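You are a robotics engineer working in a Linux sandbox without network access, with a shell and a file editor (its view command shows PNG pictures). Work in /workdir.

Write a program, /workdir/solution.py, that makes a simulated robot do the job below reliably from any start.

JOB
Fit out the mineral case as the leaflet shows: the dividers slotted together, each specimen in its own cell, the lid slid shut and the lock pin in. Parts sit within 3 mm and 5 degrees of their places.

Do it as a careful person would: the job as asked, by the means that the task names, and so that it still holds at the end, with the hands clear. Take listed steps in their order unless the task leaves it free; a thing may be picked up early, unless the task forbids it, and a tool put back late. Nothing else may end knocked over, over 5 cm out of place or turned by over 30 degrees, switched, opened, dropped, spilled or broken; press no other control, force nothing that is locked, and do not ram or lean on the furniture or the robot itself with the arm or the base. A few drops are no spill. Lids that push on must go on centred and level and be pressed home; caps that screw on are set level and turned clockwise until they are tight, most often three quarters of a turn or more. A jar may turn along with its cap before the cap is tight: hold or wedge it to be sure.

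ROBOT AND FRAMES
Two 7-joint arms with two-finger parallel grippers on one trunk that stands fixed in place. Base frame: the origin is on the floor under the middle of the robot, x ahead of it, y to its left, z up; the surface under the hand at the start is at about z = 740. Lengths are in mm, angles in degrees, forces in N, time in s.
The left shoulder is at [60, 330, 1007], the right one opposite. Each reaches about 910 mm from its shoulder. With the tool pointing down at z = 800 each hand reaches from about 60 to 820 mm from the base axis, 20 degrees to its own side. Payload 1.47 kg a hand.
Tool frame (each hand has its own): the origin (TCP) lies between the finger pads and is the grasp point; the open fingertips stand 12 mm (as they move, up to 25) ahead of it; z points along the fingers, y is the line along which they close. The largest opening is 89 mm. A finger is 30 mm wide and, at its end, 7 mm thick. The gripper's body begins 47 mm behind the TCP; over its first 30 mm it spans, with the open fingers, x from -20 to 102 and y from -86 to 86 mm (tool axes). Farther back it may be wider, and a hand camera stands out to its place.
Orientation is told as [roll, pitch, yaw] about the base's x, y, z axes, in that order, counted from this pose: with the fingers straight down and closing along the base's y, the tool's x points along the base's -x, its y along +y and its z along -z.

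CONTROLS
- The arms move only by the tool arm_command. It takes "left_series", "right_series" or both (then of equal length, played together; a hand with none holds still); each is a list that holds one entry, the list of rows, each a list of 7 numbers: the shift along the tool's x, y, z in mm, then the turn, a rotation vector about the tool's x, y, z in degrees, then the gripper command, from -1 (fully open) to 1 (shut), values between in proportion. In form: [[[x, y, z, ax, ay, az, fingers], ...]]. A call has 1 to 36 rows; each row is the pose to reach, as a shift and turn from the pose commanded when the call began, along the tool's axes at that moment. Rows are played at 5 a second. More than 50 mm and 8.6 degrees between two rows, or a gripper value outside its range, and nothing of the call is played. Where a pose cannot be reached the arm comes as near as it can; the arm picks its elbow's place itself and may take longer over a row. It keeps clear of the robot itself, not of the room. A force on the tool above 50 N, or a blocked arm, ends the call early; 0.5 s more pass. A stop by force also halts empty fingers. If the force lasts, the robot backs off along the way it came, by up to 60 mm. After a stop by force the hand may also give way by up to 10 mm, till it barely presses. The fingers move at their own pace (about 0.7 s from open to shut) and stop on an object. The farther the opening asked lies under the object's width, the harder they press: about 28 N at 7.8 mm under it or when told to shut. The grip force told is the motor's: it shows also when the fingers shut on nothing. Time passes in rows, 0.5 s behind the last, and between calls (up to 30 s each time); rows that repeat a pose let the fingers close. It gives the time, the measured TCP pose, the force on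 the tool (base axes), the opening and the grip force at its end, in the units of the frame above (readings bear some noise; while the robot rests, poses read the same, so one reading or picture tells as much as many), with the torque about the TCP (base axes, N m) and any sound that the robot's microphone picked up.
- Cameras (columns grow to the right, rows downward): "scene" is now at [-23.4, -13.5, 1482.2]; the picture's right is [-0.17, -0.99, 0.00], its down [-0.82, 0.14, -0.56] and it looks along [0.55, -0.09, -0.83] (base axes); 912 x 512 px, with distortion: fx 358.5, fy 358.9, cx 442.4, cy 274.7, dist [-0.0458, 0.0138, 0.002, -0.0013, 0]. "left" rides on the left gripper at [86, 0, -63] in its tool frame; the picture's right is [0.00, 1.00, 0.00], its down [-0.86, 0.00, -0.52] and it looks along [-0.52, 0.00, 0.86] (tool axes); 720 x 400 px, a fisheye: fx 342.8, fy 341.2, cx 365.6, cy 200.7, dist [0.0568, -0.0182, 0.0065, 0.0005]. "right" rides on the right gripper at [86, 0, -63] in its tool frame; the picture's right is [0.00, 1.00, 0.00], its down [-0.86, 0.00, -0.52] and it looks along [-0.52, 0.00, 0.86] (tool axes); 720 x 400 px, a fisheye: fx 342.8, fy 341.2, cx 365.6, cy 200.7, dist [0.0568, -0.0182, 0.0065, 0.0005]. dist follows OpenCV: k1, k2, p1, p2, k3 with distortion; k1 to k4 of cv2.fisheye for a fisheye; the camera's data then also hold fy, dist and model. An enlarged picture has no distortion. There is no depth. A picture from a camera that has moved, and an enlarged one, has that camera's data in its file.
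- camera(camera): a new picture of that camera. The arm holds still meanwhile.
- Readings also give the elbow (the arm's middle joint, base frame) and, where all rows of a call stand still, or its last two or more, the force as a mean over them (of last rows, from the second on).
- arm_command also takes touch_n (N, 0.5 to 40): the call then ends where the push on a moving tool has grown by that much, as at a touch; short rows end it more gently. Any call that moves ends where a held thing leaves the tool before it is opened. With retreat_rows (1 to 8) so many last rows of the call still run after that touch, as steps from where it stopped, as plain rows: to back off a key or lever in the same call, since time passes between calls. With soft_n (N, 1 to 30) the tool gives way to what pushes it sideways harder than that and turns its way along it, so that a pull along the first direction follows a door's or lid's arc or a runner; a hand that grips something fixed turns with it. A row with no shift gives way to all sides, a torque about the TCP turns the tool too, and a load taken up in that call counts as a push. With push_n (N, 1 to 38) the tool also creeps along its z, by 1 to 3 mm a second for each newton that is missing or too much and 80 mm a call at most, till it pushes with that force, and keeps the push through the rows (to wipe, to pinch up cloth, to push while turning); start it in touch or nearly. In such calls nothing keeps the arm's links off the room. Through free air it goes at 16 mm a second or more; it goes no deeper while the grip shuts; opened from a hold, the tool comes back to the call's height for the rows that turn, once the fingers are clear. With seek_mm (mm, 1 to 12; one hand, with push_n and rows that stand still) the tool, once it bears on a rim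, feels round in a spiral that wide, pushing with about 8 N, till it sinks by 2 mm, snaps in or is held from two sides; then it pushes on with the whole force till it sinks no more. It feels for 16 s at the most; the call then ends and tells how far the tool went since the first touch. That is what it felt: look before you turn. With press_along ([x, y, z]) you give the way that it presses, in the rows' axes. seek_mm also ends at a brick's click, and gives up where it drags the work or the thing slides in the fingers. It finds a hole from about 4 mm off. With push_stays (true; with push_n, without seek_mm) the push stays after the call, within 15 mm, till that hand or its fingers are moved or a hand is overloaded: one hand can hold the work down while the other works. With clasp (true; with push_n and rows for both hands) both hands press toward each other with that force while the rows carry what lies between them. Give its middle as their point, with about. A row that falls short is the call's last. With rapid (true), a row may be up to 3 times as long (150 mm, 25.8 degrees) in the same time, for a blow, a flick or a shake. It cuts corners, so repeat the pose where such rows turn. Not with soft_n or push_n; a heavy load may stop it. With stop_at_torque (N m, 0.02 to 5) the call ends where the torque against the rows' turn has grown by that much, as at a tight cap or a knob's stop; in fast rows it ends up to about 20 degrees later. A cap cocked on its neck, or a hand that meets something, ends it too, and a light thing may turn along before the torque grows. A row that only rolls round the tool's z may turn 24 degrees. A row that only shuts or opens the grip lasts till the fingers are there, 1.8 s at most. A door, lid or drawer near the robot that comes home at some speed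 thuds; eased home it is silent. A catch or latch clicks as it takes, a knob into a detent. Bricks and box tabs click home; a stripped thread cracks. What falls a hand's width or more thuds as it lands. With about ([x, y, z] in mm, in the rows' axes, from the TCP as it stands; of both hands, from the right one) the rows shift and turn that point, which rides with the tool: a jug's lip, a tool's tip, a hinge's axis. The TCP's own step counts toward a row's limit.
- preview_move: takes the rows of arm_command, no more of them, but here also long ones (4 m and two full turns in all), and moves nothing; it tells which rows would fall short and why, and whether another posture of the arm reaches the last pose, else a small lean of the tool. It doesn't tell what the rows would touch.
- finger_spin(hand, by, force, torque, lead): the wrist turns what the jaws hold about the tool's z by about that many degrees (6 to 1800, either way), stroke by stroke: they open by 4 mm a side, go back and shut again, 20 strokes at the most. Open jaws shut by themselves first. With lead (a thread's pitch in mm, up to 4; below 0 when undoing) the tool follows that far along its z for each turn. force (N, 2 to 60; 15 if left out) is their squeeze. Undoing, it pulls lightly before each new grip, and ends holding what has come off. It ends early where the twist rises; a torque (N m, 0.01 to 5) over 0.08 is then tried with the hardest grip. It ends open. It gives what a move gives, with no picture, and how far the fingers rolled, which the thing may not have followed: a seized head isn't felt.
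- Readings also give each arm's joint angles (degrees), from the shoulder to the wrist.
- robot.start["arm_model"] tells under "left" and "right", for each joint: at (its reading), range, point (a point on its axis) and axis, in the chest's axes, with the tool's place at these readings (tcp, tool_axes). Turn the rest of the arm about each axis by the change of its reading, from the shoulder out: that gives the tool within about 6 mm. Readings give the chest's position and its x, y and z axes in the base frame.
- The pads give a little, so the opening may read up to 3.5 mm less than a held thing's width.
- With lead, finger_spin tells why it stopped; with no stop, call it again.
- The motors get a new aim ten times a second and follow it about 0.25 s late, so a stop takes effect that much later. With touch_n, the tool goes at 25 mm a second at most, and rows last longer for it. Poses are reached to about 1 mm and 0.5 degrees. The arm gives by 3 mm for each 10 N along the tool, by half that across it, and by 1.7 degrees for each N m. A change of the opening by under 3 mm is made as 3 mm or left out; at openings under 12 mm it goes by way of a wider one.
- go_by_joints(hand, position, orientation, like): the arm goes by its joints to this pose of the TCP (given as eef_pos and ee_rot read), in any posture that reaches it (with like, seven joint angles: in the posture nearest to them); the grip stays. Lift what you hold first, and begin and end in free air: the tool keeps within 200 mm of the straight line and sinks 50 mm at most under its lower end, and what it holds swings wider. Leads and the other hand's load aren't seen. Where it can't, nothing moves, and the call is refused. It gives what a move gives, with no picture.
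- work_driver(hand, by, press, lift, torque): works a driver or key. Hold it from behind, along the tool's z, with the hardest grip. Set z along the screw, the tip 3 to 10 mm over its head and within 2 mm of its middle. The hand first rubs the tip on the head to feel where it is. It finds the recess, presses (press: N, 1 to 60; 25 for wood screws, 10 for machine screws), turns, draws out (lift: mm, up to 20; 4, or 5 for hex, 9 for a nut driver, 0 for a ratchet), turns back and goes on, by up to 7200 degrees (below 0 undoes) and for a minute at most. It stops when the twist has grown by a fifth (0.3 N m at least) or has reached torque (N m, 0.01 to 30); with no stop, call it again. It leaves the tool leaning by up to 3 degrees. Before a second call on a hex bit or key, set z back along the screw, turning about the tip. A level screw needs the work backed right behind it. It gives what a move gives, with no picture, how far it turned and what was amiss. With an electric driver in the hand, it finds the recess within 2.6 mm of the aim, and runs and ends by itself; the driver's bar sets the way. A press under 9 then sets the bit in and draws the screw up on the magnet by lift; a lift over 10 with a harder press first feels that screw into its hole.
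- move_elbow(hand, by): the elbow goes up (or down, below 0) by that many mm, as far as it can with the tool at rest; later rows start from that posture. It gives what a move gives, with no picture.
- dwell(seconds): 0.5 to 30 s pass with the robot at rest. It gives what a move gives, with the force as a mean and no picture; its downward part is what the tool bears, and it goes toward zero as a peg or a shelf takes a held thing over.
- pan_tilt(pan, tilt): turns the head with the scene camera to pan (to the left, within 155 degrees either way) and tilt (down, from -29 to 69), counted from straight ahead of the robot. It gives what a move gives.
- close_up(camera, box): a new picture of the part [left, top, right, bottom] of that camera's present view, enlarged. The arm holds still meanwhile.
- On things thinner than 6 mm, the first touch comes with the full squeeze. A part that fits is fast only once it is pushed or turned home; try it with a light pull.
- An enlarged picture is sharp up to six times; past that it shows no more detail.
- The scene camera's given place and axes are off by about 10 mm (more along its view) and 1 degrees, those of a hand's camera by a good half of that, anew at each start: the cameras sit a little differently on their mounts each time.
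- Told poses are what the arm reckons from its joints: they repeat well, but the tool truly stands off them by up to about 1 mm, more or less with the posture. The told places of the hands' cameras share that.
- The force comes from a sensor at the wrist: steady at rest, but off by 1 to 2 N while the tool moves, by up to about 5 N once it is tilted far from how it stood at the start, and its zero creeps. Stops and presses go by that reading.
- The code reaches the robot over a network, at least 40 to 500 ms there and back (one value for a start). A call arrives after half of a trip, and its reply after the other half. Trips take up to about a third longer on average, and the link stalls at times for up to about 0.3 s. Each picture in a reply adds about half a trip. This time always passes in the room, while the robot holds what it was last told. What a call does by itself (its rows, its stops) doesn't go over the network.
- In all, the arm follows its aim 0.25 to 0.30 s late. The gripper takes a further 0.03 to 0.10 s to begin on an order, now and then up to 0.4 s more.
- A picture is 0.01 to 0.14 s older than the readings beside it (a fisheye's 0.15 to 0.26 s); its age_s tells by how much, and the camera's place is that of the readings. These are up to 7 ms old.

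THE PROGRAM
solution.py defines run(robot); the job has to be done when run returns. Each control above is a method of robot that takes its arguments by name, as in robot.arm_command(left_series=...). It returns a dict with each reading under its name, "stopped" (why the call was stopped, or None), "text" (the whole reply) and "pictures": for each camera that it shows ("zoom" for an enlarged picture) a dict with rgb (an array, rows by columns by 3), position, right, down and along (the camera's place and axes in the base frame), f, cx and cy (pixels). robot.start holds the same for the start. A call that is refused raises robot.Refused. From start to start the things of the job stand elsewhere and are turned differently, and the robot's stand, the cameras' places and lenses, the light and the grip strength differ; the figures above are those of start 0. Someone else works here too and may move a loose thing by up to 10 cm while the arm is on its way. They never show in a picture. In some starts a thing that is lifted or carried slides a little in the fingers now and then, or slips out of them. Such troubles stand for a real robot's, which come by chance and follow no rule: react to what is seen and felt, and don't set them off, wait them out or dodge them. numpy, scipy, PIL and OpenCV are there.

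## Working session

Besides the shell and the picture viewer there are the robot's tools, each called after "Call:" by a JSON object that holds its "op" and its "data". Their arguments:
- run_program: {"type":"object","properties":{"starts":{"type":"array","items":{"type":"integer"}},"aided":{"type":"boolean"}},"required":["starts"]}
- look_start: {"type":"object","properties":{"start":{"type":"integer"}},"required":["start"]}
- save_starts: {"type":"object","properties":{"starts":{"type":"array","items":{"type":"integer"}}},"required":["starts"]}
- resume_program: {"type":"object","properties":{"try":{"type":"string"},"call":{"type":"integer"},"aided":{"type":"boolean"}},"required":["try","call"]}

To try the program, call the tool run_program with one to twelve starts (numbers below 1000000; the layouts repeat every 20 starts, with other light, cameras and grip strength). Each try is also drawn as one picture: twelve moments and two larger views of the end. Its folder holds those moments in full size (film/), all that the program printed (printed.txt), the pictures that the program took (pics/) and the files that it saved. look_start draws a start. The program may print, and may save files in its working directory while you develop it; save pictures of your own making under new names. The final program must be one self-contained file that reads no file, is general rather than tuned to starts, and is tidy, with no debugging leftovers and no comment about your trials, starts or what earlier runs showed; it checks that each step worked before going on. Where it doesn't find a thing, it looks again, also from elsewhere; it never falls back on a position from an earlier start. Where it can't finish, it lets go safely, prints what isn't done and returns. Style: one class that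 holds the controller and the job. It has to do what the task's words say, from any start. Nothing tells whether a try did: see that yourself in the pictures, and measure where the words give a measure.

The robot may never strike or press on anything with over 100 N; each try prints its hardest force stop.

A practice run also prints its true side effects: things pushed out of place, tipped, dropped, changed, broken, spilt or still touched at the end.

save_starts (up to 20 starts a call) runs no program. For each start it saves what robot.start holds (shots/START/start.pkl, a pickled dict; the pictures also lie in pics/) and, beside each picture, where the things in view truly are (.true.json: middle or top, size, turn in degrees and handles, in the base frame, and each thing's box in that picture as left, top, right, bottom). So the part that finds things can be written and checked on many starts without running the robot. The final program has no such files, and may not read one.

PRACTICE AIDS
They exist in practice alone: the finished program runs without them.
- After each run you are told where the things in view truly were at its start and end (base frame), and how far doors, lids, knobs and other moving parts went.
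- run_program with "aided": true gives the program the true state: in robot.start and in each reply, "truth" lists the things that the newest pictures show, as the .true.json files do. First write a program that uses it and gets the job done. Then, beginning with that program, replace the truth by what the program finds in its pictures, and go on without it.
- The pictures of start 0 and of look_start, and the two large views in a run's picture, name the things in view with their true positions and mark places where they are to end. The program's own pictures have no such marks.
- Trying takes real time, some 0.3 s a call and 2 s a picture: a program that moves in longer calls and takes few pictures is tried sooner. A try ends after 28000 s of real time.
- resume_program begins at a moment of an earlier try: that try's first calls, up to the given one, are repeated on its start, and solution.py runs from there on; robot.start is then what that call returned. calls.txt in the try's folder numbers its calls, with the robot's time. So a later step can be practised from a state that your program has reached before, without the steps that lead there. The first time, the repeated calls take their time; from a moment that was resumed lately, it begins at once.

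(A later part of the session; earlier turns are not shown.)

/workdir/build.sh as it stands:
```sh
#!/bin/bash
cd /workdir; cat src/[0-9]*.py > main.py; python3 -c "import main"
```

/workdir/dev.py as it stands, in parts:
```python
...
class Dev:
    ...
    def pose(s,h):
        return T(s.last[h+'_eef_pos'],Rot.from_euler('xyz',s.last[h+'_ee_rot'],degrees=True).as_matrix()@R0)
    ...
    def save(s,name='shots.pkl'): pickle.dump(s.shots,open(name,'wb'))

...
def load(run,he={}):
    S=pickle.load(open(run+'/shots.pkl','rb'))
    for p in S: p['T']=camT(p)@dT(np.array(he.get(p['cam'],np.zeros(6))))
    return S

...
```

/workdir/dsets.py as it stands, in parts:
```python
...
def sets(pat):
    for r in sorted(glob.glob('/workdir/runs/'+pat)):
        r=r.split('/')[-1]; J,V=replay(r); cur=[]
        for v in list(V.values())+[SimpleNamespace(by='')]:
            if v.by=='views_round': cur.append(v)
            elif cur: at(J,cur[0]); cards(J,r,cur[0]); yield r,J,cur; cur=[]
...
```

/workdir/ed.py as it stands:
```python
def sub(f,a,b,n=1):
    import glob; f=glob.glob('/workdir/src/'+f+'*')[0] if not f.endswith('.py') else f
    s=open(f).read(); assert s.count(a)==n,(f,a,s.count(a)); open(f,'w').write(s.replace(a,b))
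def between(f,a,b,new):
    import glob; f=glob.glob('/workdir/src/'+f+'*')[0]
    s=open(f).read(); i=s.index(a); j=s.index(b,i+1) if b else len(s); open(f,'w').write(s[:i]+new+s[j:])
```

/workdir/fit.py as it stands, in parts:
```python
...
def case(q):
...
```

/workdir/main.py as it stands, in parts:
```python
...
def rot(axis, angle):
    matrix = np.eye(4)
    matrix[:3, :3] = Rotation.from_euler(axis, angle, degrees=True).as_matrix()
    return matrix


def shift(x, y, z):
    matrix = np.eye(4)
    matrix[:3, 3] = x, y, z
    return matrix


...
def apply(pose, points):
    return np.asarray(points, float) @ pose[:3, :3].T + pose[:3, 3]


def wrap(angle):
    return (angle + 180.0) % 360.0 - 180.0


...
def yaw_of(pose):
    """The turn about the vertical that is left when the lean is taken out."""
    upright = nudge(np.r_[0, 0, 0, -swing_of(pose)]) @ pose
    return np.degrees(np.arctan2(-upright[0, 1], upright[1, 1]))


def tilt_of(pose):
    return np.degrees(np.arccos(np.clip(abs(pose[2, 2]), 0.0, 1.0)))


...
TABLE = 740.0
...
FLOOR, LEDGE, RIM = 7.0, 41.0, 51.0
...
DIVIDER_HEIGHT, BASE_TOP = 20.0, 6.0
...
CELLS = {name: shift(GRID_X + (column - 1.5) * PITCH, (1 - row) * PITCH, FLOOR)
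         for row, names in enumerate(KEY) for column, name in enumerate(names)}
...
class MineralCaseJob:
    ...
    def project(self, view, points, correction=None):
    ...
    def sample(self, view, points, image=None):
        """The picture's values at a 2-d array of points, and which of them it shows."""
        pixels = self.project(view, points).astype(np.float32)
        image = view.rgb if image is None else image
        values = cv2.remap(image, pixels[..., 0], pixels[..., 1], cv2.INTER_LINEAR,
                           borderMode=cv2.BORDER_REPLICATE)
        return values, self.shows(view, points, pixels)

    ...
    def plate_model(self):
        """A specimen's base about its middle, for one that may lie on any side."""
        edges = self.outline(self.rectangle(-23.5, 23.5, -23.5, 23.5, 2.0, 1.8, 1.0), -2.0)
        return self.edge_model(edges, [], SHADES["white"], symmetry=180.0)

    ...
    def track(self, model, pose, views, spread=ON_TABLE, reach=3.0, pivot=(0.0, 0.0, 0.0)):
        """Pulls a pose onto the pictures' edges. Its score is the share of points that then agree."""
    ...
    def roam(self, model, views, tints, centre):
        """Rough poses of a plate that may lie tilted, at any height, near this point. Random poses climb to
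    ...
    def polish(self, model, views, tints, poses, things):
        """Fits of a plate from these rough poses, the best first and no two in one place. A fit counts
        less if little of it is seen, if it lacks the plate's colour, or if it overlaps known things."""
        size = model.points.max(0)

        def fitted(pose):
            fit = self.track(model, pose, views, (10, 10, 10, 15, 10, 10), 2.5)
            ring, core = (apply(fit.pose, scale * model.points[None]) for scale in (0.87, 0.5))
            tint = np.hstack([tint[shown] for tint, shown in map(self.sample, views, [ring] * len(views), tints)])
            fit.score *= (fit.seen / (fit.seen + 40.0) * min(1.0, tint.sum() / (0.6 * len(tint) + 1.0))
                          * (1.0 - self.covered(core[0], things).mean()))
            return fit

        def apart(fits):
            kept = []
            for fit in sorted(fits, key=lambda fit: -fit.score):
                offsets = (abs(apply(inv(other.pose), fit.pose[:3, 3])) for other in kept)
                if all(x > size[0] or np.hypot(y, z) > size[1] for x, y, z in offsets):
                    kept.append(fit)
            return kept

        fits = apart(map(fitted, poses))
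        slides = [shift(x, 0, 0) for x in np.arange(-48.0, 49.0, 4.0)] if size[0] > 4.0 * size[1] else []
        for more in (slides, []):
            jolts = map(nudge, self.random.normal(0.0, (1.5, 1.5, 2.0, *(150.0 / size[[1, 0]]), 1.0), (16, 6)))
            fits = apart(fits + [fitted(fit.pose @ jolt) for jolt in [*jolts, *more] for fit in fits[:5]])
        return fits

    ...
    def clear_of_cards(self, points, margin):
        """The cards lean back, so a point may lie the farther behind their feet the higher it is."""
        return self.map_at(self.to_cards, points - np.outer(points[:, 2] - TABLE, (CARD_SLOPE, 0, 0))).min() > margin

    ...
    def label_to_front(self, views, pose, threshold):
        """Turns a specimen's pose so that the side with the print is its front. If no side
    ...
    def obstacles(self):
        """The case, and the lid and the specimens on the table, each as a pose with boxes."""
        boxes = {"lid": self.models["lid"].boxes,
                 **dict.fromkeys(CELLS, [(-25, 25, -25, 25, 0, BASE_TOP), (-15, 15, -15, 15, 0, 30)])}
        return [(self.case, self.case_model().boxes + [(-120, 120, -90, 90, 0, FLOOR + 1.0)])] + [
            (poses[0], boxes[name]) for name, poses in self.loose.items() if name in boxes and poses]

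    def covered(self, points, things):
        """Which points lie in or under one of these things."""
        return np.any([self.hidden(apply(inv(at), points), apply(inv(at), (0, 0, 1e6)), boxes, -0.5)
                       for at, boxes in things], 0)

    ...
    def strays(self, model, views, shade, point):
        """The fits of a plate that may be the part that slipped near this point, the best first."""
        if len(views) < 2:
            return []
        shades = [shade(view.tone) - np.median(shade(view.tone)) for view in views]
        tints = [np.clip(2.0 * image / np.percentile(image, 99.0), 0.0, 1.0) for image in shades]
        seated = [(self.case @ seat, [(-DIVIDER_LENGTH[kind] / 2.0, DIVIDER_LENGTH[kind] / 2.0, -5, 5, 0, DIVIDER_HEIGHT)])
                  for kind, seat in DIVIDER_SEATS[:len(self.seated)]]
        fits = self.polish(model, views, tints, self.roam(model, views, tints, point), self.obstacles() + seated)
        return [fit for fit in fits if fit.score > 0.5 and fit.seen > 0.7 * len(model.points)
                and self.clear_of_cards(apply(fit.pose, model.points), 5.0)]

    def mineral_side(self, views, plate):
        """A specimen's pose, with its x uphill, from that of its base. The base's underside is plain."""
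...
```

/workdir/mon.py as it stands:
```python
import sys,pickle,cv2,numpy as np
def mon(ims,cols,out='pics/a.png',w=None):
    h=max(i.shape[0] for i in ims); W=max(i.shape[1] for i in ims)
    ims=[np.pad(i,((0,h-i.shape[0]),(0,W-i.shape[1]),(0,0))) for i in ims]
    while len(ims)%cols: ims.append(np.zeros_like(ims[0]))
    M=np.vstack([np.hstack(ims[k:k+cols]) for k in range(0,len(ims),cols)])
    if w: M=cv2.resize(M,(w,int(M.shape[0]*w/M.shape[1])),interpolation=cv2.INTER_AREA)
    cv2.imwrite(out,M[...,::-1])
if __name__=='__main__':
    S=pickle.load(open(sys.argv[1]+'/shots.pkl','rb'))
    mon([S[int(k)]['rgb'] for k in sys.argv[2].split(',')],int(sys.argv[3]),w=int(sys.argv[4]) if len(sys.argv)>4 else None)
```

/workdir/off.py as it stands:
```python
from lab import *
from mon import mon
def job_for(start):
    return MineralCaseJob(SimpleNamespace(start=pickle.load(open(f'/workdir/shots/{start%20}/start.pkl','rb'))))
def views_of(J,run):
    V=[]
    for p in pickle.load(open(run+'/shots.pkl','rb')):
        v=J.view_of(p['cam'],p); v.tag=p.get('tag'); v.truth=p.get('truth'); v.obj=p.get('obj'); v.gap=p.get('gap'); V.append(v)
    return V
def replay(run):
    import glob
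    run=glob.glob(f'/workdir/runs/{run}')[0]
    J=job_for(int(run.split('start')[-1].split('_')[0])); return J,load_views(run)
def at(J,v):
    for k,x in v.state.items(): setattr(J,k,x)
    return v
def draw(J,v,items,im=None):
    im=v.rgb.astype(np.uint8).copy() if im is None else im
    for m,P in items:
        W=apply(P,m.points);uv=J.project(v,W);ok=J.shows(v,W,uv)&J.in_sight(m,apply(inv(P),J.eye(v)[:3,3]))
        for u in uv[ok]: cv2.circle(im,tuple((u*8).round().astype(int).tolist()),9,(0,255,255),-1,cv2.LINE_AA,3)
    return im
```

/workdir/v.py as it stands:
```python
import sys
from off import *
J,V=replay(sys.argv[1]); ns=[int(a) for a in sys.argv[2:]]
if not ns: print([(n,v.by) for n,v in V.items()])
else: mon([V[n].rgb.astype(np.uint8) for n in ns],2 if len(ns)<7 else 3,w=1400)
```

```bash
cd /workdir && python3 v.py 031_start55 323 326 329 332 && python3 -c "
from PIL import Image
im=Image.open('pics/a.png'); im.resize((1000,1000)).save('pics/a.png')"
```

```text
(no output)
```

View /workdir/pics/a.png

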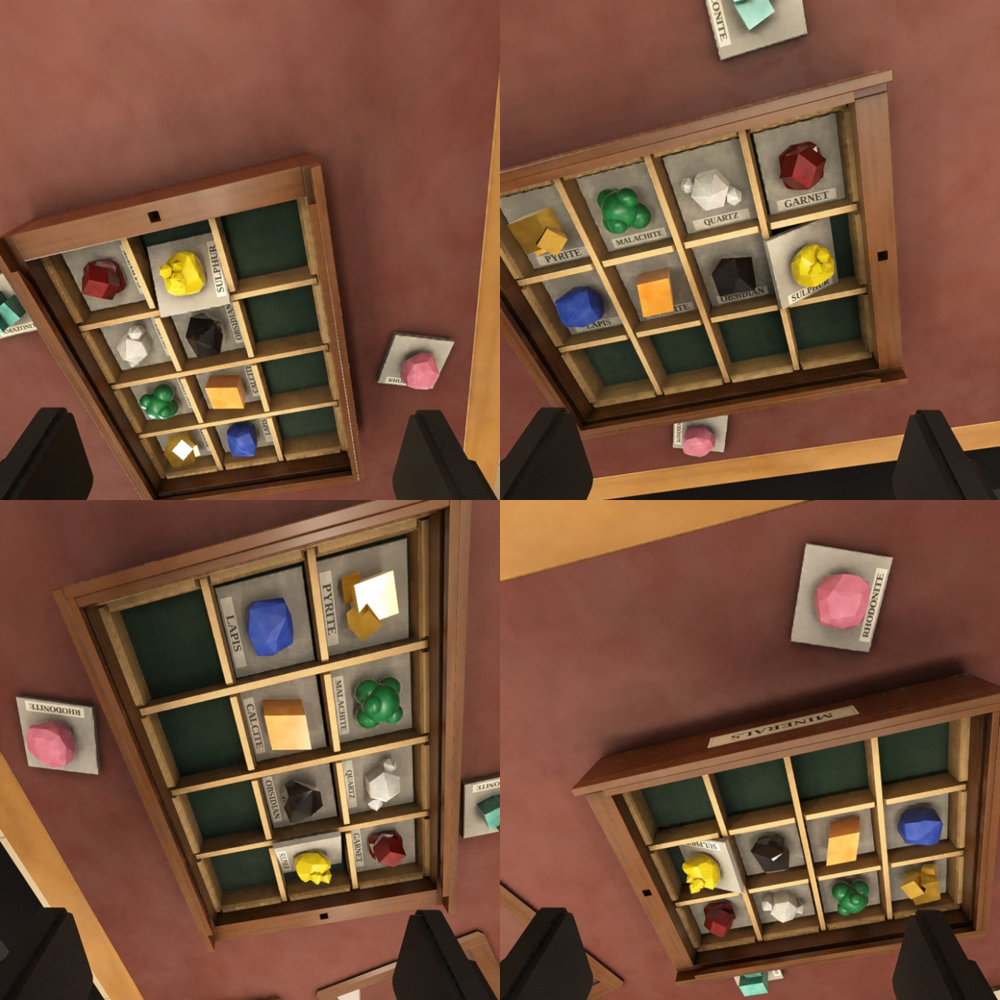

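```bash
cd /workdir && cat off.py dsets.py; sed -n 1,95p src/50_fit.py; ls runs | tail -32 | tr '\n' ' '
```

```text
from lab import *
from mon import mon
def job_for(start):
    return MineralCaseJob(SimpleNamespace(start=pickle.load(open(f'/workdir/shots/{start%20}/start.pkl','rb'))))
def views_of(J,run):
    V=[]
    for p in pickle.load(open(run+'/shots.pkl','rb')):
        v=J.view_of(p['cam'],p); v.tag=p.get('tag'); v.truth=p.get('truth'); v.obj=p.get('obj'); v.gap=p.get('gap'); V.append(v)
    return V
def replay(run):
    import glob
    run=glob.glob(f'/workdir/runs/{run}')[0]
    J=job_for(int(run.split('start')[-1].split('_')[0])); return J,load_views(run)
def at(J,v):
    for k,x in v.state.items(): setattr(J,k,x)
    return v
def draw(J,v,items,im=None):
    im=v.rgb.astype(np.uint8).copy() if im is None else im
    for m,P in items:
        W=apply(P,m.points);uv=J.project(v,W);ok=J.shows(v,W,uv)&J.in_sight(m,apply(inv(P),J.eye(v)[:3,3]))
        for u in uv[ok]: cv2.circle(im,tuple((u*8).round().astype(int).tolist()),9,(0,255,255),-1,cv2.LINE_AA,3)
    return im
from off import *
import glob
def sets(pat):
    for r in sorted(glob.glob('/workdir/runs/'+pat)):
        r=r.split('/')[-1]; J,V=replay(r); cur=[]
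        for v in list(V.values())+[SimpleNamespace(by='')]:
            if v.by=='views_round': cur.append(v)
            elif cur: at(J,cur[0]); cards(J,r,cur[0]); yield r,J,cur; cur=[]
def cards(J,r,v):
    import glob
    f=sorted(glob.glob(f'/workdir/runs/{r}/state*.pkl'),key=lambda f:int(f.split('state')[-1][:-4]))[1:]; J.to_cards=pickle.load(open(f[0],'rb'))['to_cards'] if f else np.full((len(MAP_Y),len(MAP_X)),99.)
if __name__=='__main__':
    ims=[]
    for r,J,vs in sets(sys.argv[1]):
        im=cv2.resize(vs[min(1,len(vs)-1)].rgb.astype(np.uint8),(360,300),interpolation=cv2.INTER_AREA); cv2.putText(im,'%s %d %d'%(r[9:],vs[0].n,len(vs)),(3,15),0,.5,(255,255,0)); ims.append(im)
    print(len(ims),vs[0].rgb.shape); mon(ims[:25],5)
    # ---------------------------------------------------------------- fitting models to pictures

    def in_sight(self, model, eye):
        """Which of a model's points count for an eye at this place in the model's frame."""
        return (((eye - model.points) * model.facing).sum(1) >= 0.0) & ~self.hidden(model.points, eye, model.boxes)

    def match_edges(self, view, model, pose, reach):
        """For each model point in sight, the likeliest edge within reach (mm) across it."""
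        eye = apply(inv(pose), self.eye(view)[:3, 3])
        to_eye = rot("x", model.symmetry * round(np.degrees(np.arctan2(-eye[1], eye[2])) / model.symmetry))
        points = apply(to_eye, model.points)
        pixels = self.project(view, apply(pose, points))
        keep = self.shows(view, apply(pose, points), pixels, 6.0) & self.in_sight(model, apply(to_eye.T, eye))
        if keep.sum() < 4:
            return None
        points, pixels = points[keep], pixels[keep]
        tangent = self.project(view, apply(pose, points + 0.5 * apply(to_eye, model.along[keep]))) - pixels
        tangent /= norm(tangent, axis=1)[:, None] + 1e-9
        normal = np.c_[tangent[:, 1], -tangent[:, 0]]
        scale = view.focal[0] / norm(points - eye, axis=1)
        span = reach * scale.mean() + 1.5
        offsets = np.arange(-np.ceil(span) - 1.0, np.ceil(span) + 1.1, 0.5)
        profile = 0.0
        for along in np.linspace(-1.0, 1.0, 3) * np.clip(0.6 * scale.mean(), 1.0, 3.0):
            at = (pixels[:, None] + offsets[:, None] * normal[:, None] + along * tangent[:, None]).astype(np.float32)
            profile = profile + cv2.remap(view.tone, at[..., 0], at[..., 1], cv2.INTER_CUBIC,
                                          borderMode=cv2.BORDER_REPLICATE) / 3.0
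        if model.shade:
            profile = model.shade(profile)
        change, offsets = profile[:, 2:] - profile[:, :-2], offsets[1:-1]
        strength = change if model.shade else norm(change, axis=-1)
        peaks = (strength[:, 1:-1] >= strength[:, 2:]) & (strength[:, 1:-1] > strength[:, :-2])
        merit = peaks * strength[:, 1:-1] * np.exp(-0.5 * (offsets[1:-1] / (0.7 * span)) ** 2)
        rows, best = np.arange(len(merit)), merit.argmax(1) + 1
        before, at_peak, after = (strength[rows, best + k] for k in (-1, 0, 1))
        offset = offsets[best] + 0.25 * np.clip((before - after) / np.minimum(before - 2 * at_peak + after, -1e-6), -2, 2)
        found = peaks.any(1) & (at_peak > max(0.15, 2.0 * np.percentile(abs(strength), 25)))
        return SimpleNamespace(view=view, points=points, index=model.index[keep], normal=normal,
                               pixels=pixels + normal * offset[:, None], scale=scale, found=found)

    def misses(self, match, pose, correction=None):
        """The distances in mm from the model's edges to the matched ones."""
        off = self.project(match.view, apply(pose, match.points), correction) - match.pixels
        return (off * match.normal).sum(1) / match.scale

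    @staticmethod
    def solve(residuals, values, spread, weight, tolerance):
        """Robust Gauss-Newton steps; spread says how far each value is expected to be from zero."""
        spread = np.asarray(spread, float)
        free = np.flatnonzero(spread)
        values, error = values.copy(), residuals(values)
        slopes = np.stack([(residuals(values + 0.01 * np.eye(len(values))[k]) - error) / 0.01 for k in free], 1)
        stiffness = (0.3 / spread[free]) ** 2
        for _ in range(8):
            weighted = slopes.T * weight / (1.0 + (error / tolerance) ** 2)
            step = np.linalg.solve(weighted @ slopes + np.diag(stiffness), -weighted @ error - stiffness * values[free])
            values[free] += step
            error = error + slopes @ step
        return values

    def track(self, model, pose, views, spread=ON_TABLE, reach=3.0, pivot=(0.0, 0.0, 0.0)):
        """Pulls a pose onto the pictures' edges. Its score is the share of points that then agree."""
        def moved(values):
            return pose @ shift(*pivot) @ nudge(values) @ shift(*np.negative(pivot))

        values = np.zeros(6)
        for distance in (reach, 0.7 * reach, 0.5 * reach, 1.0, 0.7):
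            matches = [match for view in views if (match := self.match_edges(view, model, moved(values), distance))]
            if not matches:
                return SimpleNamespace(pose=pose, score=0.0, seen=0, agree=np.zeros(0, bool), index=np.zeros(0, int))
            found = np.concatenate([match.found for match in matches])
            values = self.solve(lambda trial: np.concatenate([self.misses(match, moved(trial)) for match in matches]),
                                values, spread, found, 0.25 * distance)
        agree = np.concatenate([match.found & (abs(self.misses(match, moved(values))) < 0.3 + 0.5 / match.scale)
                                for match in matches])
        return SimpleNamespace(pose=moved(values), score=agree.mean(), seen=len(agree), agree=agree,
                               index=np.concatenate([match.index for match in matches]))

    def edge_field(self, views, points, cell, shade):
        """Edge directions on a lattice as complex numbers: of the gradient if a shade is given,
        else at twice its angle, which leaves out which side is the brighter."""
        total, count = 0.0, 0.0
        for view in views:
            blur = 0.4 * cell * view.focal[0] / norm(points.mean((0, 1)) - view.told[:3, 3])
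            tone, shown = self.sample(view, points, cv2.GaussianBlur(view.tone, (0, 0), max(blur, 0.3)))
            tone = shade(tone) if shade else tone
            field = (cv2.Sobel(tone, cv2.CV_32F, 1, 0) + 1j * cv2.Sobel(tone, cv2.CV_32F, 0, 1)) / 8.0
            if shade:
                field /= abs(field) + 0.35
            else:
                field = (field ** 2).sum(-1)
                field /= abs(field) + 0.06
            total, count = total + field * shown, count + shown
        return (total / np.maximum(count, 1)).astype(np.complex64)

022_start37 022_start38 022_start39 023_start1 023_start12 023_start19 023_start3 023_start5 023_start8 024_start38 024_start39 025_start5 025_start8 026_start17 026_start2 026_start6 026_start9 027_start13 027_start2 027_start5 027_start8 028_start1 028_start14 028_start39 029_start39 030_start39 031_start39 031_start40 031_start43 031_start48 031_start51 031_start55 
```

```bash
cd /workdir && cat > s1.py <<'E'
from dsets import *
for r,J,vs in sets('031_start55'):
    J.rack=[];J.bumps=[]; m=J.plate_model(); pt=np.array([423.,-95,740]); J.loose={k:v for k,v in J.loose.items() if k!='sulphur'}
    sh=[SHADES['white'](v.tone)-np.median(SHADES['white'](v.tone)) for v in vs]; tints=[np.clip(2*i/np.percentile(i,99),0,1) for i in sh]
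    R=J.roam(m,vs,tints,pt); print([(p[:3,3].round().tolist(),round(tilt_of(p))) for p in R if norm(p[:2,3]-(457,-133))<25])
    F=J.polish(m,vs,tints,R,J.obstacles())
    for f in F[:6]: print('%.2f/%d'%(f.score,f.seen),ps(f.pose),'raw %.2f'%f.agree.mean())
    T=[J.track(m,shift(457,-134+y,z)@rot('x',a)@rot('z',1),vs,(10,10,10,15,10,10),2.5) for y in (-3,0,3) for z in (757,760,763) for a in (15,22,28)]
    for f in sorted(T,key=lambda f:-f.score)[:3]: print('T %.2f/%d'%(f.score,f.seen),ps(f.pose))
    b=max(T,key=lambda f:f.score); f=J.polish(m,vs,tints,[b.pose],J.obstacles())[0]; print('pol %.2f'%f.score, J.covered(apply(f.pose,0.5*m.points),J.obstacles()).mean())
    ims=[]
    for v in vs:
        im=draw(J,v,[(m,b.pose)]); c=J.project(v,b.pose[None,:3,3])[0].astype(int); ims.append(im[max(c[1]-130,0):c[1]+130,max(c[0]-130,0):c[0]+130])
    mon([cv2.resize(i,(450,450)) for i in ims],2,w=900)
    break
E
time python3 s1.py
```

```text
[([457.0, -136.0, 767.0], 13), ([457.0, -139.0, 770.0], 2), ([465.0, -140.0, 771.0], 12), ([464.0, -135.0, 764.0], 17), ([457.0, -136.0, 765.0], 17), ([457.0, -139.0, 773.0], 4)]
0.67/400 (456.4 -134.3 761.5 | yaw -178.45 tilt 28.9) raw 0.73
0.34/375 (472.4 -3.0 789.7 | yaw 1.72 tilt 79.5) raw 0.45
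0.27/400 (419.7 18.5 769.5 | yaw 91.48 tilt 1.6) raw 0.41
0.27/400 (400.9 -37.7 759.4 | yaw -177.81 tilt 24.1) raw 0.58
0.23/400 (449.2 14.5 765.4 | yaw 2.80 tilt 6.5) raw 0.47
0.21/400 (454.4 -85.8 759.2 | yaw -88.66 tilt 9.4) raw 0.46
T 0.74/400 (456.5 -134.3 761.5 | yaw 1.58 tilt 28.6)
T 0.72/400 (456.3 -134.3 761.5 | yaw 1.61 tilt 29.0)
T 0.72/400 (456.2 -134.3 761.5 | yaw 1.61 tilt 29.1)
pol 0.66 0.0
real	0m23.105s
user	0m22.089s
sys	0m0.646s
```

View /workdir/pics/a.png

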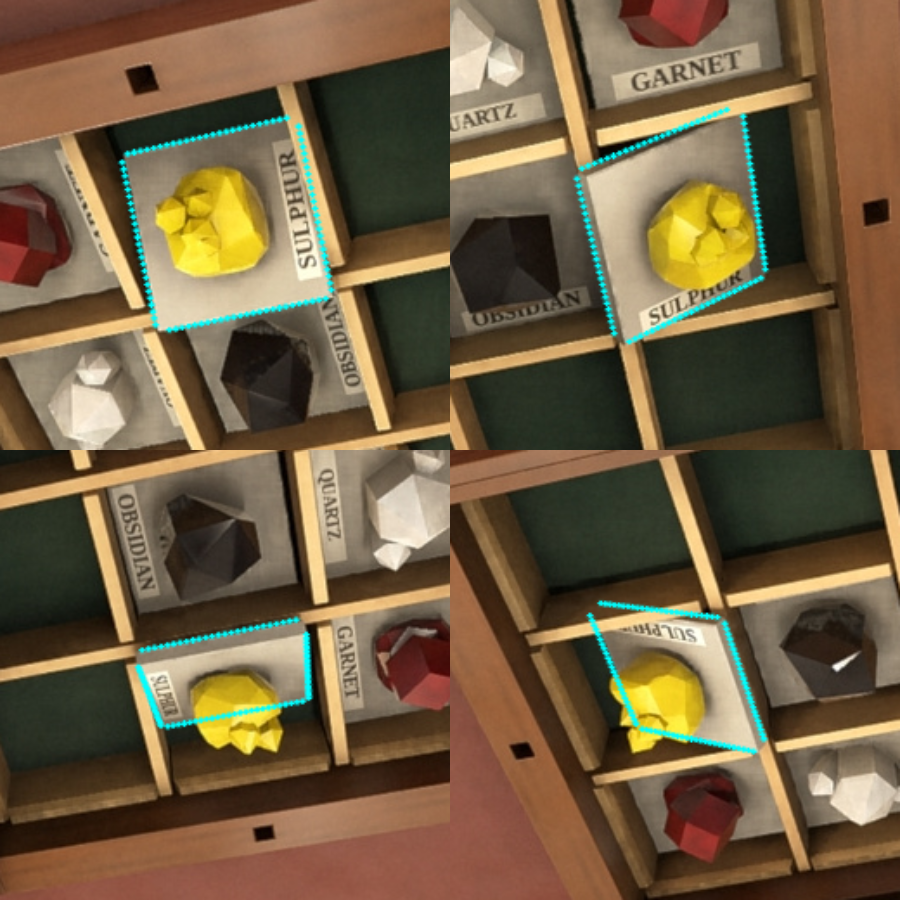

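```bash
cd /workdir && sed -n 60,87p src/30_camera.py; cat > s2.py <<'E'
from dsets import *
k=0
for r,J,vs in sets('031_start55'):
    J.rack=[];J.bumps=[]; m=J.plate_model(); pt=np.array([423.,-95,740]); J.loose={k:v for k,v in J.loose.items() if k!='sulphur'}
    print(ps(J.case))
    for v in vs: v.screens+=J.obstacles()
    sh=[SHADES['white'](v.tone)-np.median(SHADES['white'](v.tone)) for v in vs]; tints=[np.clip(2*i/np.percentile(i,99),0,1) for i in sh]
    R=J.roam(m,vs,tints,pt); print([(p[:3,3].round().tolist(),round(tilt_of(p))) for p in R if norm(p[:2,3]-(457,-133))<25])
    F=J.polish(m,vs,tints,R,J.obstacles())
    for f in F[:3]: print('%.2f/%d'%(f.score,f.seen),ps(f.pose),'raw %.2f'%f.agree.mean())
    b=shift(456.5,-134.3,761.5)@rot('x',28.6)@rot('z',1.6); f=J.polish(m,vs,tints,[b],J.obstacles())[0]; print('pol %.2f/%d raw %.2f'%(f.score,f.seen,f.agree.mean()), ps(f.pose))
    k+=1
    if k==2: break
E
time python3 s2.py
```

```text
        return np.stack([x, y], -1) * view.focal * (1.0 + correction[6] / 100.0) + view.centre

    def sample(self, view, points, image=None):
        """The picture's values at a 2-d array of points, and which of them it shows."""
        pixels = self.project(view, points).astype(np.float32)
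        image = view.rgb if image is None else image
        values = cv2.remap(image, pixels[..., 0], pixels[..., 1], cv2.INTER_LINEAR,
                           borderMode=cv2.BORDER_REPLICATE)
        return values, self.shows(view, points, pixels)

    def shows(self, view, points, pixels, border=3.0):
        """Which points lie in the picture and not behind its screens, each a pose with boxes."""
        size = np.array(view.rgb.shape[1::-1])
        shown = ((pixels > border) & (pixels < size - 1 - border)).all(-1)
        for pose, boxes in view.screens:
            shown[shown] = ~self.hidden(apply(inv(pose), points[shown]), apply(inv(pose), self.eye(view)[:3, 3]),
                                        boxes, -1.0)
        return shown

    def finger_boxes(self, gap):
        tip, half = self.fingertip(gap), gap / 2.0
        boxes = [(-20, 20, -55, 55, -120, -47)]
        for side in (-1, 1):
            boxes += [(-15, 15, side * half, side * (half + 12), tip - 42, tip),
                      (-15, 15, side * (half + 3), side * (half + 50), -60, tip - 42)]
        return boxes

    @staticmethod
(456.4 -65.5 740.0 | yaw -88.47 tilt 0.0)
[([457.0, -139.0, 772.0], 5), ([455.0, -137.0, 771.0], 7), ([464.0, -138.0, 771.0], 5), ([464.0, -136.0, 771.0], 3), ([455.0, -137.0, 769.0], 8), ([458.0, -138.0, 770.0], 12)]
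0.47/377 (455.6 -136.7 770.1 | yaw 91.38 tilt 4.8) raw 0.52
0.40/364 (478.4 -33.4 784.7 | yaw 91.57 tilt 60.0) raw 0.45
0.38/142 (584.4 -138.5 767.6 | yaw -88.51 tilt 67.7) raw 0.49
pol 0.70/298 raw 0.80 (456.1 -134.4 761.4 | yaw 1.49 tilt 29.1)
(456.4 -65.5 740.0 | yaw -88.47 tilt 0.0)
[([457.0, -139.0, 771.0], 3), ([455.0, -137.0, 771.0], 3), ([466.0, -137.0, 767.0], 16), ([463.0, -139.0, 769.0], 3), ([457.0, -139.0, 773.0], 5), ([457.0, -136.0, 766.0], 18)]
0.48/381 (455.8 -136.7 770.1 | yaw -178.86 tilt 4.7) raw 0.53
0.39/368 (475.3 -41.4 788.0 | yaw -79.01 tilt 65.0) raw 0.43
0.37/171 (579.7 -133.0 768.2 | yaw 89.98 tilt 80.4) raw 0.46
pol 0.74/297 raw 0.84 (456.5 -134.3 761.4 | yaw 1.45 tilt 29.2)
real	1m10.997s
user	1m9.021s
sys	0m0.881s
```

```bash
cd /workdir && cat > s3.py <<'E'
# cache roam results for non-upright specimen drops
from dsets import *
import itertools
def cases(pats):
    for pat in pats:
        seen=set()
        for r,J,vs in sets(pat):
            v=vs[0]
            if not v.step or v.step[0]!='place_specimen' or len(vs)<2: continue
            name=v.step[1][0]; T=[a for w in vs for a in (w.truth or []) if name in a['name']]
            c=np.array(T[0]['centre'],float) if T else None
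            if c is not None and 752.4<c[2]<755.6: continue
            key=(name,None if c is None else tuple((c/5).round()))
            if key in seen: continue
            seen.add(key)
            J.loose={k:p for k,p in J.loose.items() if k!=name and p and (c is None or norm(p[0][:2,3]-c[:2])>25)}
            for w in vs: w.screens+=J.obstacles()
            sh=[SHADES['white'](w.tone)-np.median(SHADES['white'](w.tone)) for w in vs]; tints=[np.clip(2*i/np.percentile(i,99),0,1) for i in sh]
            pt=apply(v.tool,(-50,0,190)); pt[2]=TABLE
            yield r,J,vs,name,c,tints,pt
def things(J): return J.obstacles()+[(J.case @ seat, [(-DIVIDER_LENGTH[kind] / 2.0, DIVIDER_LENGTH[kind] / 2.0, -5, 5, 0, DIVIDER_HEIGHT)]) for kind, seat in DIVIDER_SEATS[:len(J.seated)]]
PATS=['026_*','028_*','031_*']
if __name__=='__main__':
    import os
    part=int(sys.argv[1]); C={}
    for i,(r,J,vs,name,c,tints,pt) in enumerate(cases(PATS)):
        if i%2!=part: continue
        C[r,vs[0].n]=J.roam(J.plate_model(),vs,tints,pt); print(r,vs[0].n,name,c,flush=True)
    pickle.dump(C,open(f'sroam{part}.pkl','wb'))
E
export OMP_NUM_THREADS=1; (python3 s3.py 0 > s3_0.txt 2>&1 & python3 s3.py 1 > s3_1.txt 2>&1; wait); cat s3_0.txt s3_1.txt
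```

```text
026_start17 153 pyrite [528. 202. 756.]
026_start17 251 garnet [ 534. -225.  780.]
026_start17 382 amethyst [ 498. -120.  782.]
026_start17 455 amazonite None
026_start9 222 garnet [ 484. -267.  780.]
028_start1 615 rhodonite None
028_start39 323 quartz [382. -19. 751.]
031_start55 470 sulphur [ 457. -136.  772.]
026_start17 185 malachite [ 512. -155.  782.]
026_start17 276 lapis [395.   3. 756.]
026_start17 430 rhodonite None
026_start6 223 garnet [ 496. -136.  771.]
026_start9 290 obsidian [ 470. -234.  772.]
028_start1 688 amazonite None
031_start55 323 sulphur [ 456. -140.  771.]
```

```bash
cd /workdir && python3 - <<'E'
from ed import *
sub('50','''        for more in (slides, []):
            jolts = map(nudge, self.random.normal(0.0, (1.5, 1.5, 2.0, *(150.0 / size[[1, 0]]), 1.0), (16, 6)))
''','''        hinges = [shift(*edge) @ rot(axis, np.degrees(rise / 2.0 / norm(edge))) @ shift(*-edge)
                  for axis, way in (("y", (1, 0, 0)), ("x", (0, 1, 0))) for edge in (size * way, -size * way)
                  for rise in (-20, -10, 10, 20)]
        for more in (slides + hinges, hinges, []):
            jolts = map(nudge, self.random.normal(0.0, (1.5, 1.5, 2.0, *(150.0 / size[[1, 0]]), 1.0), (12, 6)))
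''')
E
./build.sh; cat > s4.py <<'E'
from s3 import *
part=int(sys.argv[1]); C=pickle.load(open(f'sroam{part}.pkl','rb'))
for r,J,vs,name,c,tints,pt in cases(PATS):
    if (r,vs[0].n) not in C: continue
    t=time.time(); F=J.polish(J.plate_model(),vs,tints,C[r,vs[0].n],things(J)); F=[f for f in F if f.seen>140]
    P=J.mineral_side(vs,F[0].pose)
    print(r[:11],vs[0].n,name[:4],'err',None if c is None else (apply(P,(0,0,14))-c).round(),'tilt %.0f'%np.degrees(np.arccos(P[2,2])),' | '.join('%.2f/%d t%.0f z%.0f'%(f.score,f.seen,tilt_of(f.pose),f.pose[2,3]) for f in F[:3]),'%.0fs'%(time.time()-t),flush=True)
E
export OMP_NUM_THREADS=1; (python3 s4.py 0 > s3_0.txt 2>&1 & python3 s4.py 1 > s3_1.txt 2>&1; wait); cat s3_0.txt s3_1.txt
```

```text
026_start17 153 pyri err [102. -31.  -1.] tilt 1 0.75/400 t1 z745 | 0.71/400 t61 z763 | 0.46/200 t34 z790 30s
026_start17 251 garn err [-21.  69.   1.] tilt 1 0.75/400 t1 z771 | 0.58/172 t77 z783 | 0.35/369 t76 z768 27s
026_start17 382 amet err [-103.  123.  -25.] tilt 121 0.75/323 t59 z762 | 0.70/357 t3 z745 | 0.62/400 t2 z771 25s
026_start17 455 amaz err None tilt 4 0.74/246 t4 z746 | 0.68/388 t1 z745 | 0.66/371 t4 z746 22s
026_start9 222 garn err [-0. -0.  1.] tilt 1 0.79/400 t1 z771 | 0.61/142 t72 z794 | 0.56/267 t71 z766 32s
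028_start1 615 rhod err None tilt 125 0.76/400 t55 z762 | 0.50/141 t80 z764 | 0.42/159 t34 z728 26s
028_start39 323 quar err [-44.  36.   3.] tilt 1 0.68/400 t1 z744 | 0.53/387 t40 z762 | 0.51/146 t84 z776 31s
031_start55 470 sulp err [-0.  1. -1.] tilt 34 0.71/308 t34 z763 | 0.35/286 t84 z785 | 0.34/187 t84 z770 30s
026_start17 185 mala err [ 0. -1. -0.] tilt 1 0.79/400 t1 z772 | 0.47/156 t78 z767 | 0.33/400 t90 z791 30s
026_start17 276 lapi err [119.  74.  -1.] tilt 1 0.72/400 t1 z745 | 0.69/166 t0 z774 | 0.67/400 t58 z762 32s
026_start17 430 rhod err None tilt 1 0.79/327 t1 z745 | 0.79/400 t1 z745 | 0.73/196 t1 z744 23s
026_start6 223 garn err [ 1. -0.  1.] tilt 39 0.76/315 t39 z765 | 0.32/199 t53 z788 | 0.31/297 t89 z792 24s
026_start9 290 obsi err [ 14. -35.   9.] tilt 1 0.68/400 t1 z771 | 0.65/326 t38 z764 | 0.57/165 t76 z767 29s
028_start1 688 amaz err None tilt 32 0.80/376 t32 z785 | 0.50/155 t9 z766 | 0.48/205 t80 z762 27s
031_start55 323 sulp err [ 0.  1. -1.] tilt 29 0.70/298 t29 z761 | 0.41/371 t68 z792 | 0.37/158 t76 z769 31s
```

```bash
cd /workdir && cat > s5.py <<'E'
from dsets import *
pos=[];neg=[];lab=[]
for pat in ('031_start[35][91]','031_start55','031_start43','028_start14'):
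  last=None
  for r,J,vs in sets(pat):
    if len(J.seated)<5 or len(vs)<2 or last==(r,len(J.filled)): continue
    last=(r,len(J.filled)); F=list(J.filled); base=[list(v.screens) for v in vs]
    for n in CELLS:
        J.filled=[k for k in F if k!=n]
        for v,b in zip(vs,base): v.screens=b+J.obstacles()
        c=J.case@CELLS[n]; f=J.track(J.models['base'],c,vs,ON_TABLE,2.0)
        if f.seen<30: continue
        (pos if n in F else neg).append((round(f.score,2),f.seen)+((n[:3],) if n not in F and f.score>.4 else ()))
        if n in F: lab.append(round(wrap(yaw_of(J.label_to_front(vs,f.pose,6.0))-yaw_of(c))))
    J.filled=F
print(sorted(pos)); print(sorted(neg)[-12:],len(neg)); print(lab)
E
python3 s5.py 2>&1 | sed 's/np.float64//g'
```

```text
[((0.72), 93), ((0.74), 216), ((0.81), 186), ((0.82), 210), ((0.82), 285), ((0.83), 162), ((0.83), 244), ((0.86), 63), ((0.93), 225), ((0.94), 124), ((0.95), 273), ((0.96), 100), ((0.97), 117), ((0.99), 171), ((0.99), 185), ((0.99), 185), ((0.99), 227), ((1.0), 43), ((1.0), 55), ((1.0), 64), ((1.0), 87), ((1.0), 99), ((1.0), 105), ((1.0), 116), ((1.0), 141)]
[((0.56), 193, 'cal'), ((0.56), 193, 'rho'), ((0.56), 219, 'ame'), ((0.59), 194, 'rho'), ((0.6), 78, 'rho'), ((0.62), 141, 'ama'), ((0.62), 177, 'cal'), ((0.64), 159, 'gal'), ((0.64), 197, 'ame'), ((0.74), 213, 'gal'), ((0.75), 214, 'ame'), ((0.78), 221, 'ama')] 24
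[0, 0, 0, 0, 0, 1, 1, 0, 0, 0, -1, 0, 0, 0, -1, 0, 1, -179, 0, 0, 0, -1, 1, 90, 0]
```

```bash
cd /workdir && python3 - <<'E'
from ed import *
sub('50','''            fit.score *= (fit.seen / (fit.seen + 40.0) * min(1.0, tint.sum() / (0.6 * len(tint) + 1.0))
''','''            fit.score *= (min(1.0, fit.seen / 1.5 / len(model.points)) * min(1.0, tint.sum() / (0.6 * len(tint) + 1.0))
''')
sub('60','''        return [fit for fit in fits if fit.score > 0.5 and fit.seen > 0.7 * len(model.points)
                and self.clear_of_cards(apply(fit.pose, model.points), 5.0)]
''','''        return [fit for fit in fits if fit.score > 0.55 and self.clear_of_cards(apply(fit.pose, model.points), 5.0)]

    def sunk(self, views, cell):
        """The pose of a specimen that has dropped to the green floor of this cell, or None."""
        model = self.models["base"]
        fit = self.track(model, self.case @ cell, views, (3, 3, 3, 10, 10, 3), 2.0)
        ring = apply(fit.pose, model.points[None] * (0.85, 0.85, 0.0) + (0, 0, BASE_TOP))
        rgb = np.vstack([rgb[shown] for rgb, shown in (self.sample(view, ring) for view in views)])
        pale = (rgb[:, 0] > 0.85 * rgb[:, 1]).sum() > 0.8 * len(rgb)
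        low = tilt_of(fit.pose) < 5.0 and fit.pose[2, 3] < TABLE + FLOOR + 3.0
        return self.label_to_front(views, fit.pose, 6.0) if pale and low and fit.score > 0.7 else None
''')
E
./build.sh; cat > s5.py <<'E'
from dsets import *
pos=[];neg=[]
for pat in ('031_start[35][91]','031_start55','031_start43','028_start14','028_start1','026_start[69]'):
  last=None
  for r,J,vs in sets(pat):
    if len(J.seated)<5 or len(vs)<2 or last==(r,len(J.filled)): continue
    last=(r,len(J.filled)); F=list(J.filled); base=[list(v.screens) for v in vs]
    for n in CELLS:
        J.filled=[k for k in F if k!=n]
        for v,b in zip(vs,base): v.screens=b+J.obstacles()
        c=J.case@CELLS[n]; P=J.sunk(vs,CELLS[n]); d=norm(c[:2,3]-apply(vs[0].tool,(-50,0,190))[:2])
        if n in F and d<110:
            f=J.track(J.models['base'],c,vs,(3,3,3,10,10,3),2.0)
            pos.append(round(wrap(yaw_of(P)-yaw_of(c))) if P is not None else 'no(%.2f/%d t%.0f z%.0f)'%(f.score,f.seen,tilt_of(f.pose),f.pose[2,3]))
        elif n not in F: neg.append(0 if P is None else (r,vs[0].n,n))
    J.filled=F
print(pos); print([x for x in neg if x],len(neg))
E
python3 s5.py 2>&1 | sed 's/np.float64//g'
```

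```text
[0, 0, 0, 0, 0, 0, -1, 0, 0, 0, 0, 0, 1, 0, 'no(0.60/177 t7 z750)', 'no(0.64/215 t1 z747)', 0, 0, 0, 0, 0]
[('028_start14', 279, 'garnet'), ('028_start14', 335, 'obsidian'), ('028_start14', 335, 'rhodonite'), ('028_start1', 283, 'amazonite')] 132
```

```bash
cd /workdir && cat > s6.py <<'E'
from dsets import *
W={('028_start14', 279): ['garnet'], ('028_start14', 335):['obsidian','rhodonite'], ('028_start1', 283):['amazonite']}
for pat in ('028_start14','028_start1'):
  for r,J,vs in sets(pat):
    for n in W.get((r,vs[0].n),[]):
        for v in vs: v.screens+=J.obstacles()
        m=J.models['base']; f=J.track(m,J.case@CELLS[n],vs,(3,3,3,10,10,3),2.0)
        ring = apply(f.pose, m.points[None] * (0.85, 0.85, 0.0) + (0, 0, BASE_TOP)); rgb = np.vstack([rgb[s] for rgb, s in (J.sample(v, ring) for v in vs)])
        print(n,f.score,f.seen,len(rgb),np.median(rgb,0))
E
python3 s6.py
```

```text
garnet 1.0 47 218 [34.56 37.8  31.88]
obsidian 1.0 5 108 [37.89 29.73 18.48]
rhodonite 1.0 14 70 [41.81 45.88 39.  ]
amazonite 0.9230769230769231 39 240 [25.76 25.69 16.87]
```

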